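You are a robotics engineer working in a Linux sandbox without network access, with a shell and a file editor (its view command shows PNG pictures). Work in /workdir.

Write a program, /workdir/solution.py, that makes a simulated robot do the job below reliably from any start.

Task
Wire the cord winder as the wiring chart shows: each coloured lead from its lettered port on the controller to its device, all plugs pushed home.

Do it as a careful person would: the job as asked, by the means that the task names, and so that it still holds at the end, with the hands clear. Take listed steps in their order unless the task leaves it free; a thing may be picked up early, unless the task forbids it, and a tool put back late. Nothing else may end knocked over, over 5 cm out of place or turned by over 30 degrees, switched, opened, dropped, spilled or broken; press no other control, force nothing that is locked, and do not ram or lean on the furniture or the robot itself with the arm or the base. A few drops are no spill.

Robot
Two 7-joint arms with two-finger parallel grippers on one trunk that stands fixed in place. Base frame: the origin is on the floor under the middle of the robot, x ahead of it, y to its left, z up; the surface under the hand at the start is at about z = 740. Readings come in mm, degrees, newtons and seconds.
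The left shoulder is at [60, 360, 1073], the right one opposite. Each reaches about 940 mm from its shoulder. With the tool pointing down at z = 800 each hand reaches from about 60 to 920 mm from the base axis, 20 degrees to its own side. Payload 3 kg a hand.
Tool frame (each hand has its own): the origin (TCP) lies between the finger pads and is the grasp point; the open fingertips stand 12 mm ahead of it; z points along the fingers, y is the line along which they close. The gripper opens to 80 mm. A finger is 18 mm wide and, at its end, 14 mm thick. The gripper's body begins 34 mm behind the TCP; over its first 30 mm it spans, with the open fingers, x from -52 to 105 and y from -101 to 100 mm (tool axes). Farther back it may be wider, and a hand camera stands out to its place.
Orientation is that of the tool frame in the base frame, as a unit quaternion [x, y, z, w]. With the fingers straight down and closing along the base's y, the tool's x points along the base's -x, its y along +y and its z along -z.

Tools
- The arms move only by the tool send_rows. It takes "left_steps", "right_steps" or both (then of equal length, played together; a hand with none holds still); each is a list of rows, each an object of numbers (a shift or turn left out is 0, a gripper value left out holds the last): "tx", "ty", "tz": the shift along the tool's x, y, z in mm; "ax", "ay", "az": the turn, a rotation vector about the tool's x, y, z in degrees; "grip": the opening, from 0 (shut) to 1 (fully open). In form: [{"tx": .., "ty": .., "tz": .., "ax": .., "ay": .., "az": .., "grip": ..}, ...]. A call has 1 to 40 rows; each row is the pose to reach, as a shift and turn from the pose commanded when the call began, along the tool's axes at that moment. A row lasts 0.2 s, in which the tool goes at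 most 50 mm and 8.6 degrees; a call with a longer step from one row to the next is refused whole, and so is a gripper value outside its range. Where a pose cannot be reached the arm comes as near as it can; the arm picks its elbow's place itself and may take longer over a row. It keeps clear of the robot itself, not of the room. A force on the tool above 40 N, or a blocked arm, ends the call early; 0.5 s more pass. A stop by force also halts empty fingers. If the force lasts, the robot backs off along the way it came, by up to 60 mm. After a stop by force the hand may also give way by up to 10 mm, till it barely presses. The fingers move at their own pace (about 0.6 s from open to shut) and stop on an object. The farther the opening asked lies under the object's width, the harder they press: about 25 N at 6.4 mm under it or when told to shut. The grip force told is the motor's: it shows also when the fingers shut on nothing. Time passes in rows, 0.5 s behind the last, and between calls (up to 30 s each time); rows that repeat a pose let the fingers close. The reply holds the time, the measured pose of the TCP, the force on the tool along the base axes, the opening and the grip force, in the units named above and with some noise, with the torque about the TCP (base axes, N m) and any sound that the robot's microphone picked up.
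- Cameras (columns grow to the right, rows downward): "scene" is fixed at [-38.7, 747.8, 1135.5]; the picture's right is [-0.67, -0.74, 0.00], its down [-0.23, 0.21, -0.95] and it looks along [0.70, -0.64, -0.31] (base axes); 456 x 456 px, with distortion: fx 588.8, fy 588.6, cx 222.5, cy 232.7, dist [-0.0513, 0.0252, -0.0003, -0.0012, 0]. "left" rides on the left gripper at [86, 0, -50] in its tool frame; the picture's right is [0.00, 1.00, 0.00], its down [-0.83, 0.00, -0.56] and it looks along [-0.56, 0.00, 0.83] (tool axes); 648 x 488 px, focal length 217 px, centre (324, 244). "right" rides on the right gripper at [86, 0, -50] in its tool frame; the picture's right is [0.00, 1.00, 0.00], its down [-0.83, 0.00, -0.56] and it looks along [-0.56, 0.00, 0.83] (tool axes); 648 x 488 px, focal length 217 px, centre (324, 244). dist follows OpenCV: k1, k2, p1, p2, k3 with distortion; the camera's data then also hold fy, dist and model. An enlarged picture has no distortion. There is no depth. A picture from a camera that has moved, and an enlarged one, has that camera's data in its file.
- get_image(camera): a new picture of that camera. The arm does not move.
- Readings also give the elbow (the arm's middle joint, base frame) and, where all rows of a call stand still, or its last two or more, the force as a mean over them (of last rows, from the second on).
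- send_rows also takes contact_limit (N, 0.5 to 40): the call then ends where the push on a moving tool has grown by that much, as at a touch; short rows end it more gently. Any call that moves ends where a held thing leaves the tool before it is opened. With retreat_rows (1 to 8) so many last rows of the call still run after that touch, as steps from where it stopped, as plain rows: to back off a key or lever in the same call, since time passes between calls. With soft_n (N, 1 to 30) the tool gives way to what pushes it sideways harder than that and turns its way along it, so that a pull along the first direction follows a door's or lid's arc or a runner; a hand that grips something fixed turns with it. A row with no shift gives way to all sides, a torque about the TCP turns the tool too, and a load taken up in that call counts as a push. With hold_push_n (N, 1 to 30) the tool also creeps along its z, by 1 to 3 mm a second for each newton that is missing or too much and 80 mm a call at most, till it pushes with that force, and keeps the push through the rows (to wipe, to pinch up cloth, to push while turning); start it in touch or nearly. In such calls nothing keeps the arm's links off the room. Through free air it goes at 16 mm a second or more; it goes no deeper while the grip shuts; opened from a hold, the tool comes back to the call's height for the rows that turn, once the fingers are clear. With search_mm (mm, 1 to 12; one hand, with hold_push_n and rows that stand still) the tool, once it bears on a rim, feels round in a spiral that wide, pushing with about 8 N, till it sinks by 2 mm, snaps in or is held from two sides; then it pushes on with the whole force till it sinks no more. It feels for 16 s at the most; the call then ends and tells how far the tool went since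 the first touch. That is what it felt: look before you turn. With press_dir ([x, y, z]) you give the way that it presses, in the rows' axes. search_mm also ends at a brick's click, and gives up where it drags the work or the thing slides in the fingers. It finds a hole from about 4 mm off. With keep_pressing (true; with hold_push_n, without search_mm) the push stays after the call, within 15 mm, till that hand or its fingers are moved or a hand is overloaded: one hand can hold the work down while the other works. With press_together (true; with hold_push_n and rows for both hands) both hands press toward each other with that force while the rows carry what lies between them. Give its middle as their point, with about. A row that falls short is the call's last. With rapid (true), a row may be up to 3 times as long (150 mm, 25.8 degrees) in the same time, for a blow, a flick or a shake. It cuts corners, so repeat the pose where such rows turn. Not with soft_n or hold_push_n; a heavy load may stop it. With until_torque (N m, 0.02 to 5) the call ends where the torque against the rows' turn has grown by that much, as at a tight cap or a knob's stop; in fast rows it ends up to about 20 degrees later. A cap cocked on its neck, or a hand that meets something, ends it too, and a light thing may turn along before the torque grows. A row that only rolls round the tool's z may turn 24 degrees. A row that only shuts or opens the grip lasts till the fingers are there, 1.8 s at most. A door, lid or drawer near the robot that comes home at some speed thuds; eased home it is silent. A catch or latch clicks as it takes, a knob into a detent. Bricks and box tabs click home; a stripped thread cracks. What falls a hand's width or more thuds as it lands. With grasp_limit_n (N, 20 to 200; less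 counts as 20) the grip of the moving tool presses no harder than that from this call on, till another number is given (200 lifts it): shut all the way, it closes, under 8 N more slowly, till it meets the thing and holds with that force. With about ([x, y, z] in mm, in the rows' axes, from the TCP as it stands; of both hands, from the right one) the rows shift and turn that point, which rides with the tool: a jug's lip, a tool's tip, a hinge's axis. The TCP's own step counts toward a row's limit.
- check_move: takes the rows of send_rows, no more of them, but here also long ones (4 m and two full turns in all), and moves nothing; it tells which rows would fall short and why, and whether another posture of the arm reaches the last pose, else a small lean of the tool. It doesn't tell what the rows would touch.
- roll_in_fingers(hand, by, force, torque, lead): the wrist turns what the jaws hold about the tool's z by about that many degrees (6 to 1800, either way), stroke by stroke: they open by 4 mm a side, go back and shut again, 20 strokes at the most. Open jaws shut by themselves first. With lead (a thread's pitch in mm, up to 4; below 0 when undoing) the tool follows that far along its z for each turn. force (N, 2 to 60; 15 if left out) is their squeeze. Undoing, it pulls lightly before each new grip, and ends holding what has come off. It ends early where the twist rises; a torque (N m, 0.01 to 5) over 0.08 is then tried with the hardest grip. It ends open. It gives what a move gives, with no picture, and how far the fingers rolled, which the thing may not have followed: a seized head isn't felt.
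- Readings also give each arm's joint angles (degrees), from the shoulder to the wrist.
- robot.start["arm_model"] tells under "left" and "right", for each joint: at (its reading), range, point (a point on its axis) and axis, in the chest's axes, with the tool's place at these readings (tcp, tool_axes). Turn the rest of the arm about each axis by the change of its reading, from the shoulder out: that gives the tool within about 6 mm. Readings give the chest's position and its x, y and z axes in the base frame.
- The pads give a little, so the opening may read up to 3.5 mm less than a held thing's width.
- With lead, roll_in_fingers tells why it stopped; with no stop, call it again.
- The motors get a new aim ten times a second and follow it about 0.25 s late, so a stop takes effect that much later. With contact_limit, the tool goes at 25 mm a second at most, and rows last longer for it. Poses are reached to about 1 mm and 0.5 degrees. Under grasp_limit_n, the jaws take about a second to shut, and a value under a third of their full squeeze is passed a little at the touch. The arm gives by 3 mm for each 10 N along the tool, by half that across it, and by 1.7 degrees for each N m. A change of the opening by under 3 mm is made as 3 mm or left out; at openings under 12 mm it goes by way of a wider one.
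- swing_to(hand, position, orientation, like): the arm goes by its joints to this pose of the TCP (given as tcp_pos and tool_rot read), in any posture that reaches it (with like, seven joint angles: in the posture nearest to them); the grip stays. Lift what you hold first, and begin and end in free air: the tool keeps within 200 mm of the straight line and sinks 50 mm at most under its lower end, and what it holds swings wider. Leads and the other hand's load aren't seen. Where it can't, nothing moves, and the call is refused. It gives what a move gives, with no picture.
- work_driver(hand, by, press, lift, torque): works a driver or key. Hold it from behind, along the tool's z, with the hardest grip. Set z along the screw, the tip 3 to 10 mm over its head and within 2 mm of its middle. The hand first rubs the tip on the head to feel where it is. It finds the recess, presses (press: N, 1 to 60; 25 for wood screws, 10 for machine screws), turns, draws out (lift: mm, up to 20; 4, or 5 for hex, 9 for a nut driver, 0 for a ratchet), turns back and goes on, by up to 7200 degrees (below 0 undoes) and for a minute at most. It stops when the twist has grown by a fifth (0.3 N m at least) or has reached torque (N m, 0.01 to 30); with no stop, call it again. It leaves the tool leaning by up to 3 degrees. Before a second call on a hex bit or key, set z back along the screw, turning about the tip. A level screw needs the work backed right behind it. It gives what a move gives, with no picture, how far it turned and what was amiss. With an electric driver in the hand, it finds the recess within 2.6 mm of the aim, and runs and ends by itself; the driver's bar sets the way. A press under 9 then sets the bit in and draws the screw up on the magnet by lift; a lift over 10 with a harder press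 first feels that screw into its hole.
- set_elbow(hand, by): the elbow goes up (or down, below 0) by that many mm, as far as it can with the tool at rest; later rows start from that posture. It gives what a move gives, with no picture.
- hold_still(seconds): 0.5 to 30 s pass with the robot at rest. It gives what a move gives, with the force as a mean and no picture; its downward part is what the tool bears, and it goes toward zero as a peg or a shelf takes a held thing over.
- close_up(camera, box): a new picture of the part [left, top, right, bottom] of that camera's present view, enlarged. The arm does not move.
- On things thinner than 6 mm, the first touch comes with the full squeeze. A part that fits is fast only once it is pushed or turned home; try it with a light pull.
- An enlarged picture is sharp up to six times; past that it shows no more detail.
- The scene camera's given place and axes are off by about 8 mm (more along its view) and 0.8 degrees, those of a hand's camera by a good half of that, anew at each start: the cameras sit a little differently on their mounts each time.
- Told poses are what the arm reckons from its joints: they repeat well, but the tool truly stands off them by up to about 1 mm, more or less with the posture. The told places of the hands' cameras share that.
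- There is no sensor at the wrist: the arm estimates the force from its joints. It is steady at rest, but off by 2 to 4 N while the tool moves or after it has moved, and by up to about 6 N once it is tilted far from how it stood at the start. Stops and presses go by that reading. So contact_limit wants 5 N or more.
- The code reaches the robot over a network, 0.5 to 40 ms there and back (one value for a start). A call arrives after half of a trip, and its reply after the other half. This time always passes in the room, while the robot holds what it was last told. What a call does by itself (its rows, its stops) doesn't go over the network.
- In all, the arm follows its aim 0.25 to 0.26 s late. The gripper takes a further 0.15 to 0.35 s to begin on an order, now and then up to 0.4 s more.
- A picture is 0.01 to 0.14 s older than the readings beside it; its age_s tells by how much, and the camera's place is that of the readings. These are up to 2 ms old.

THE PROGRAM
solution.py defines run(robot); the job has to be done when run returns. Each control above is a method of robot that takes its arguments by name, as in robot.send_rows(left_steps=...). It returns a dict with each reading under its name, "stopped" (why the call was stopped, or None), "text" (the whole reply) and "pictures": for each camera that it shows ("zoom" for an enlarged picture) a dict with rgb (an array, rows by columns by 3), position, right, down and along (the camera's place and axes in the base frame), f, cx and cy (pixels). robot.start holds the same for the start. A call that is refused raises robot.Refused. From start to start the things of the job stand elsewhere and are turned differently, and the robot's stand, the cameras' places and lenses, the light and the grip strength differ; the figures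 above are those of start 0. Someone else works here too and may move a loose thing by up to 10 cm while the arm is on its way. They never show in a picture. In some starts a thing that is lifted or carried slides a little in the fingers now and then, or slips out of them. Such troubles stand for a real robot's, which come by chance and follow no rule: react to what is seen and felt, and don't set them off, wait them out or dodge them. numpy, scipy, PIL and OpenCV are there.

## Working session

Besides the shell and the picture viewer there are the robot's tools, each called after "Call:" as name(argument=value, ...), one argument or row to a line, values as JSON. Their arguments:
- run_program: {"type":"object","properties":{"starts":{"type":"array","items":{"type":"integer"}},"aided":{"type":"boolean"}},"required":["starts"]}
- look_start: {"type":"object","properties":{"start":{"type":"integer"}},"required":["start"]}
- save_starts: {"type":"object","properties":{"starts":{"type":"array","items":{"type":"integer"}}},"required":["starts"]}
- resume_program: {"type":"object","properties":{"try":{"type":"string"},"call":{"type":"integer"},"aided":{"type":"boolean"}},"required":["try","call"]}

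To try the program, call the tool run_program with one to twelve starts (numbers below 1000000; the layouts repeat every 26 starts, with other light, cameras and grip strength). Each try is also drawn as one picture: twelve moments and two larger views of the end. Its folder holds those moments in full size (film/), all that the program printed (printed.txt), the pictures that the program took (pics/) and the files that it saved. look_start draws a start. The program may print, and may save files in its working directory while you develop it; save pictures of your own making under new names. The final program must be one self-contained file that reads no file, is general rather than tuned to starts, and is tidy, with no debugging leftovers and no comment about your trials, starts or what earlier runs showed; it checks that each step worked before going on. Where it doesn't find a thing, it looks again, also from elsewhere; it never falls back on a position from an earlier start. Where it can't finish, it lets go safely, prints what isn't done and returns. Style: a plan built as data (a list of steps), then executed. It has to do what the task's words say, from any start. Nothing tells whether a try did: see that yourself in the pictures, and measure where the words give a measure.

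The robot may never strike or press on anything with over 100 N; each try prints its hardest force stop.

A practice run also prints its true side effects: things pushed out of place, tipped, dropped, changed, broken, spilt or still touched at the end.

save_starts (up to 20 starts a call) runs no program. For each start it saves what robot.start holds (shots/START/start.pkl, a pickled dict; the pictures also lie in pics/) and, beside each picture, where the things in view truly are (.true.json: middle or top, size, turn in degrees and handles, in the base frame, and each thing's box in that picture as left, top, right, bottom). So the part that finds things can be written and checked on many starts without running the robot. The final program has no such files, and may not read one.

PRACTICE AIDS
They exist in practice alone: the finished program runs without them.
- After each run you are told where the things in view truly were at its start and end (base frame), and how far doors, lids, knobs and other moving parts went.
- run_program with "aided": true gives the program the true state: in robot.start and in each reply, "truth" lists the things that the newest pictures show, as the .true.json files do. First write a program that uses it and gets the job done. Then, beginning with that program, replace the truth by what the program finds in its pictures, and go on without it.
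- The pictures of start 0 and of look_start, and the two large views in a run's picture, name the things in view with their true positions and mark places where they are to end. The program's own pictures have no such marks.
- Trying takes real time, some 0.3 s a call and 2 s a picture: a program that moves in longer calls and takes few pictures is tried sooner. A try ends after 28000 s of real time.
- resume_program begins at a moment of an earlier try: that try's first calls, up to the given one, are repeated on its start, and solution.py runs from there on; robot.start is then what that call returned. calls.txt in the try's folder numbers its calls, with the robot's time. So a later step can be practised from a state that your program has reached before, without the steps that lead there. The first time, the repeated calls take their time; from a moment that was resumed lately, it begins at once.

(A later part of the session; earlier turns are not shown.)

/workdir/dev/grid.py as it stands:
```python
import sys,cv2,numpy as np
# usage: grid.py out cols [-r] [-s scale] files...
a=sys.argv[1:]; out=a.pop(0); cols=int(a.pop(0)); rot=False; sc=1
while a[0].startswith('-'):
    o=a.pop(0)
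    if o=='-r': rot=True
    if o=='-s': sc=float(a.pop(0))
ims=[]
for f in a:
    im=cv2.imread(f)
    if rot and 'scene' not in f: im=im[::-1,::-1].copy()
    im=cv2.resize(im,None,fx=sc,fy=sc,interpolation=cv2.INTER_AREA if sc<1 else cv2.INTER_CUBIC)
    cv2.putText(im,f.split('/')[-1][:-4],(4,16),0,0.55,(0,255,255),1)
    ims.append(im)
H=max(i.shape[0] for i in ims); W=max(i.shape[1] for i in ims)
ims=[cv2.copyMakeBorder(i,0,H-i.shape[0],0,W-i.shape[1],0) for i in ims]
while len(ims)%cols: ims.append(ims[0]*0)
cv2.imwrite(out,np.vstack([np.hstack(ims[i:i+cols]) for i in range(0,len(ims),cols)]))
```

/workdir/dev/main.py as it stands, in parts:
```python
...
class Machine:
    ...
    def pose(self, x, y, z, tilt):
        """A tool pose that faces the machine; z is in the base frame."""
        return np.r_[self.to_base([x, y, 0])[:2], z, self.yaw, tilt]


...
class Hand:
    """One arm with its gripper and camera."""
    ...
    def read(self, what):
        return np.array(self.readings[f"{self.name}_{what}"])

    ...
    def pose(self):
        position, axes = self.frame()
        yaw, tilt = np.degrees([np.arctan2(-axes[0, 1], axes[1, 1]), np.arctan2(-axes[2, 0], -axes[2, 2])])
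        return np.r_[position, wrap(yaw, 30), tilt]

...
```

View /workdir/dev/g.png

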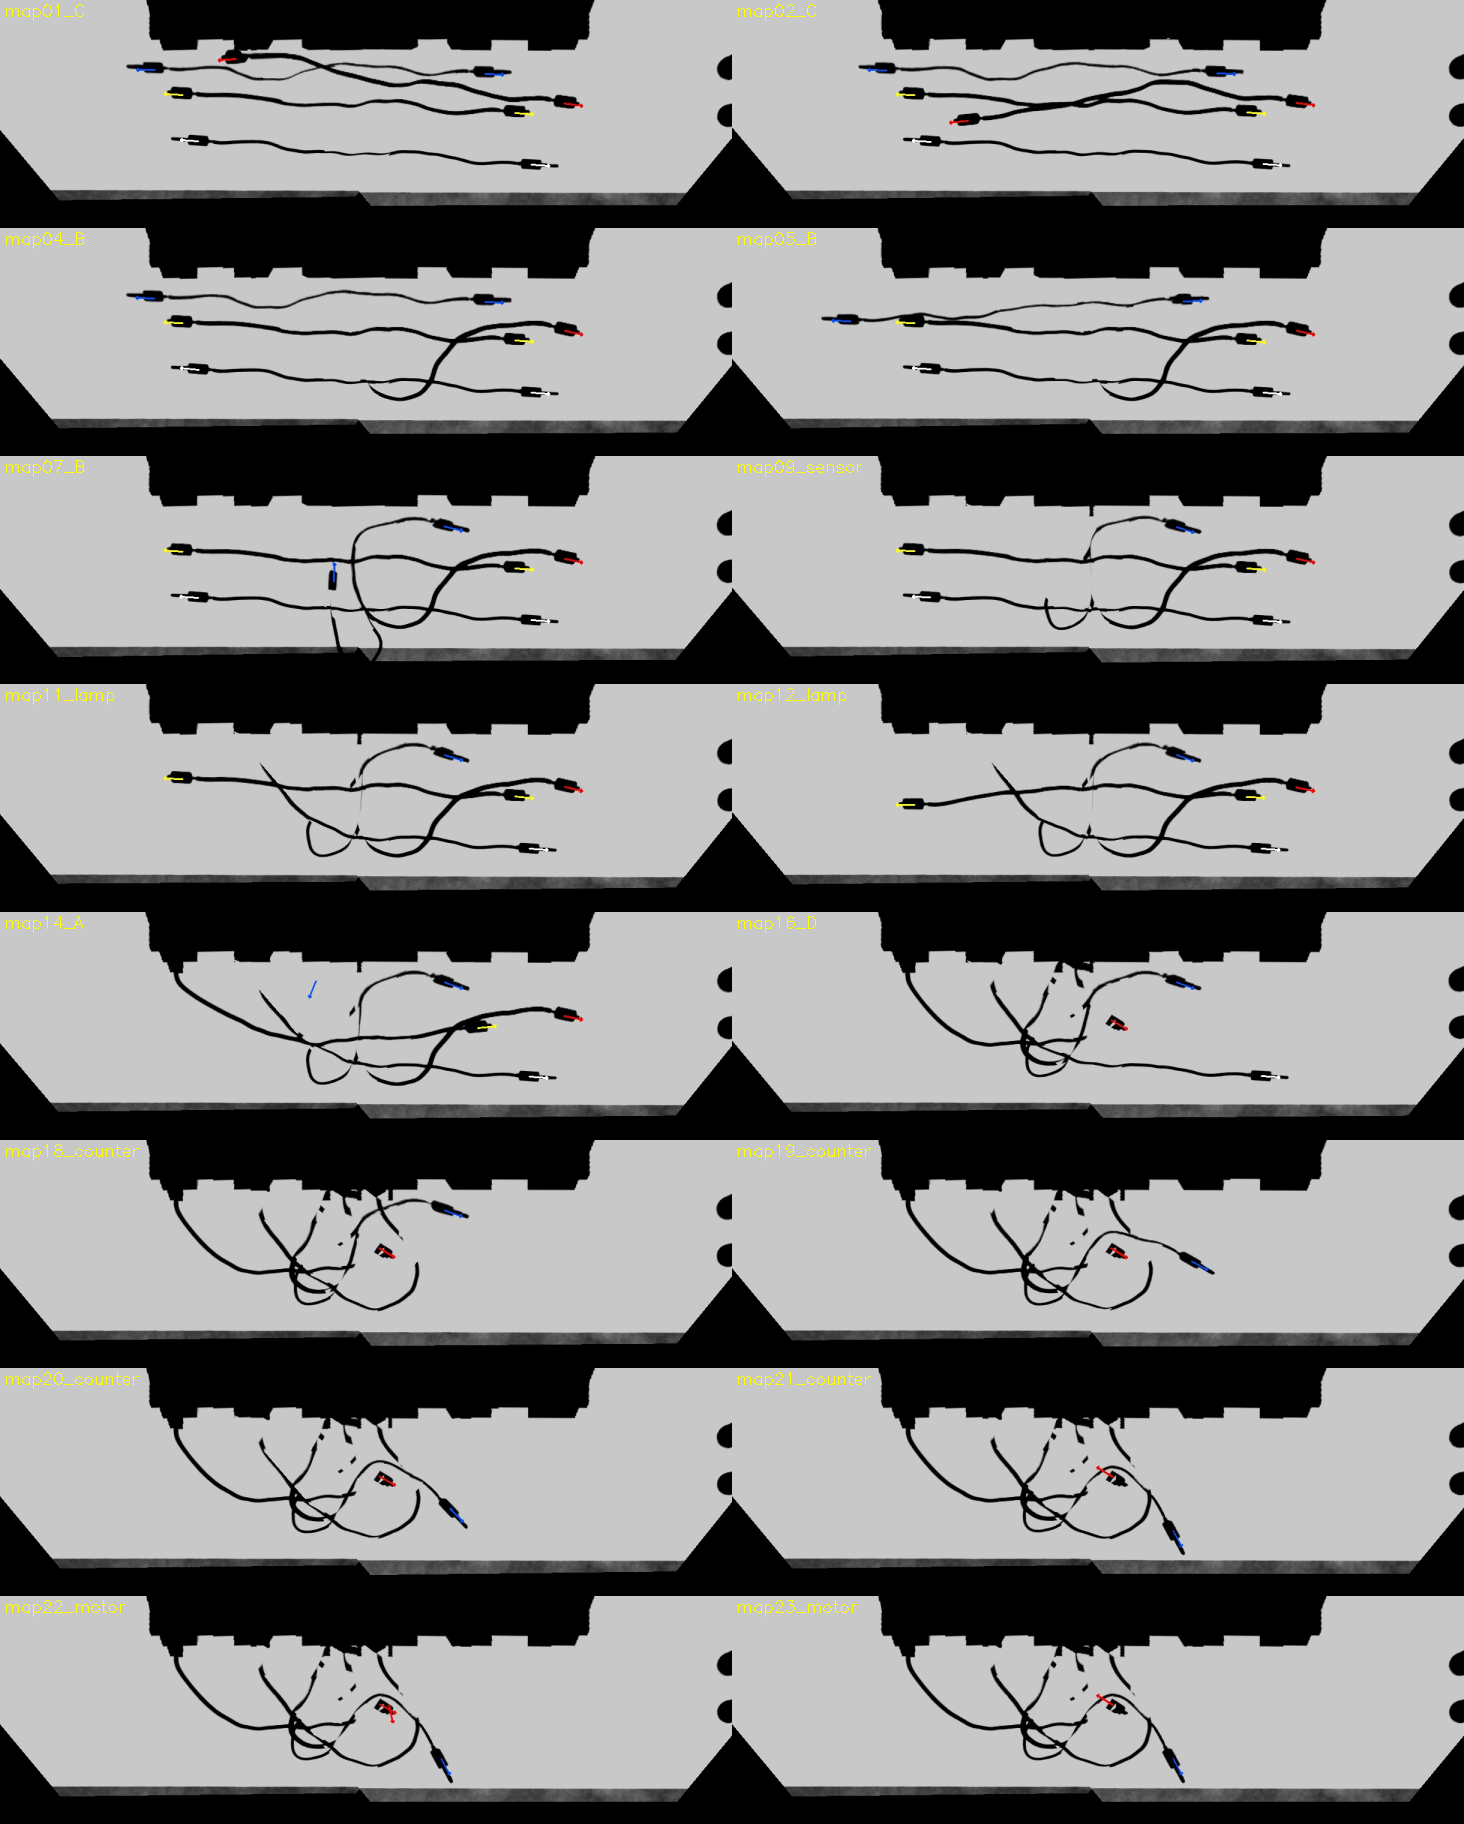

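View /workdir/runs/010_start0/film.png

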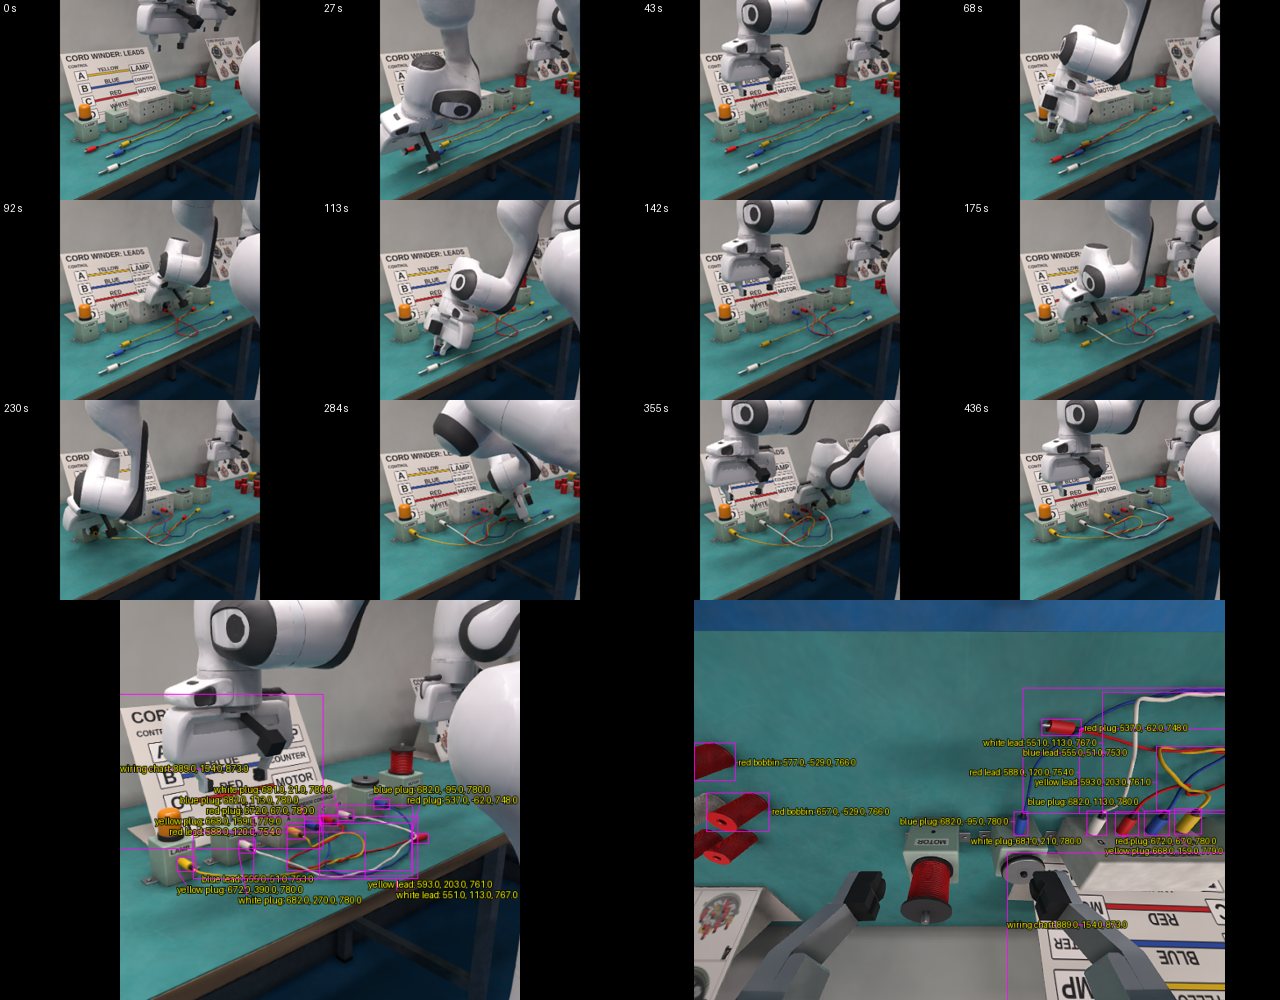

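```bash
cd /workdir; tail -26 runs/010_start0/calls.txt | tr '\n' ';'; ls runs/010_start0/pics/*.png | tail -5; cat > dev/e8.py <<'EOF'
def run(robot):
    for n in('left','right'):
        h=Hand(robot,n); print(h.pose(),h.read('ft_force'),h.read('width'),h.read('joint angles'),h.read('elbow'))
    robot.get_image(camera='right'); robot.get_image(camera='left'); robot.close_up(camera='scene',box=[130,130,400,400])
EOF
cat dev/main.py dev/hooks.py dev/e8.py > solution.py
```

```text
256 405.3 s send_rows;257 406.6 s send_rows;258 406.6 s close_up;259 408.2 s send_rows;260 410.1 s send_rows;261 411.6 s send_rows;262 415.7 s send_rows;263 416.6 s send_rows;264 417.5 s send_rows;265 418.8 s send_rows;266 421.1 s send_rows;267 423.7 s send_rows;268 425.7 s send_rows;269 426.6 s send_rows;270 427.6 s send_rows;271 428.5 s send_rows;272 429.4 s send_rows;273 430.3 s send_rows;274 431.2 s send_rows;275 432.1 s send_rows;276 432.9 s send_rows;277 434.4 s send_rows;278 435.3 s send_rows;279 436.4 s send_rows;280 436.4 s get_image;281 436.4 s get_image;runs/010_start0/pics/281_left.png
runs/010_start0/pics/282_right.png
runs/010_start0/pics/296_zoom.png
runs/010_start0/pics/319_left.png
runs/010_start0/pics/320_right.png
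```

Call:
resume_program(
  try="010_start0",
  call=266,
  aided=true,
)

```text
start 0: the program ran to its end; ended at 421 s after 3 calls; force stops 1, the hardest at 40 N; side effects: white lead is still touched; picture: runs/012_start0/film.png
truly, at the start (base frame, mm): red lead middle [635.0, 146.0, 743.0]; red plug middle [626.0, 424.0, 747.0], turned 2.0 degrees; red plug middle [673.0, -124.0, 748.0], turned -144.0 degrees; blue lead middle [548.0, 95.0, 743.0]; blue plug middle [550.0, 382.0, 747.0], turned 1.0 degrees; blue plug middle [544.0, -194.0, 747.0], turned 1.0 degrees; yellow lead middle [618.0, 48.0, 744.0]; yellow plug middle [586.0, 323.0, 747.0], turned -174.0 degrees; yellow plug middle [654.0, -227.0, 747.0], turned 9.0 degrees; white lead middle [491.0, 153.0, 743.0]; white plug middle [492.0, 441.0, 747.0], turned 1.0 degrees; white plug middle [489.0, -135.0, 747.0], turned 175.0 degrees
truly, at the end (base frame, mm): red lead middle [588.0, 120.0, 754.0]; red plug middle [672.0, 67.0, 780.0], turned -90.0 degrees; red plug middle [537.0, -62.0, 748.0], turned 174.0 degrees; blue lead middle [555.0, 51.0, 753.0]; blue plug middle [682.0, 113.0, 780.0], turned -84.0 degrees; blue plug middle [682.0, -95.0, 780.0], turned -91.0 degrees; yellow lead middle [593.0, 203.0, 761.0]; yellow plug middle [672.0, 390.0, 780.0], turned -87.0 degrees; yellow plug middle [668.0, 159.0, 779.0], turned -112.0 degrees; white lead middle [569.0, 85.0, 762.0]; white plug middle [682.0, 270.0, 780.0], turned -89.0 degrees; white plug middle [682.0, 21.0, 780.0], turned -92.0 degrees; wiring chart middle [889.0, 154.0, 873.0], turned -94.0 degrees; new cork brake disc middle [567.0, 780.0, 745.0], turned -90.0 degrees
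[558.8 401.1 939.7   0.1   0.1] [ 0.7 -1.6 -0.9] 80.1 [ 35.2   4.  -39.8 136.3   3.8  40.6  -7.3] [ 160.   354.1 1384.1]
[531.8 -65.2 768.7   8.7  15.8] [ 0.6  1.9 -0.6] 42.0 [ 42.3  32.8 -10.8 132.1 -13.4   1.   38.6] [ 247.9 -209.8 1295.1]
```

```bash
cd /workdir; python dev/grid.py dev/g.png 3 -r -s 0.85 $(ls runs/012_start0/pics/*.png | tail -3)
```

```text
(no output)
```

View /workdir/dev/g.png

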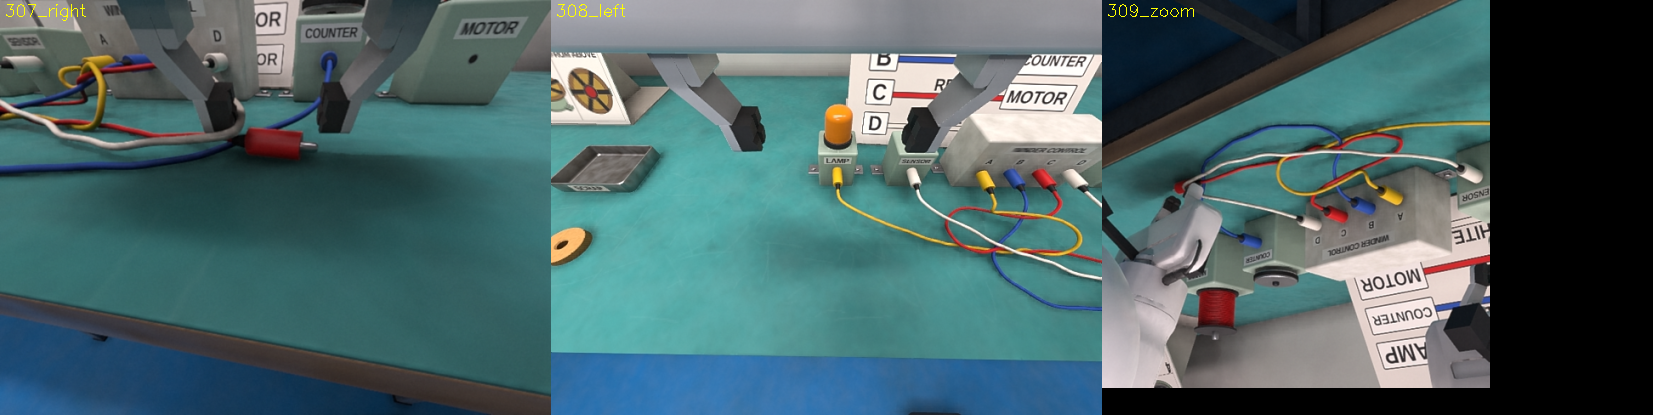

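```bash
cd /workdir; ls runs/010_start1/pics/*zoom.png | tail -5 | tr '\n' ' '; python dev/grid.py dev/g.png 3 -r -s 0.7 $(ls runs/010_start1/pics/*zoom.png | tail -3) $(ls runs/010_start2/pics/*zoom.png | tail -8 | head -3)
```

```text
runs/010_start1/pics/294_zoom.png runs/010_start1/pics/310_zoom.png runs/010_start1/pics/414_zoom.png runs/010_start1/pics/421_zoom.png runs/010_start1/pics/526_zoom.png 
```

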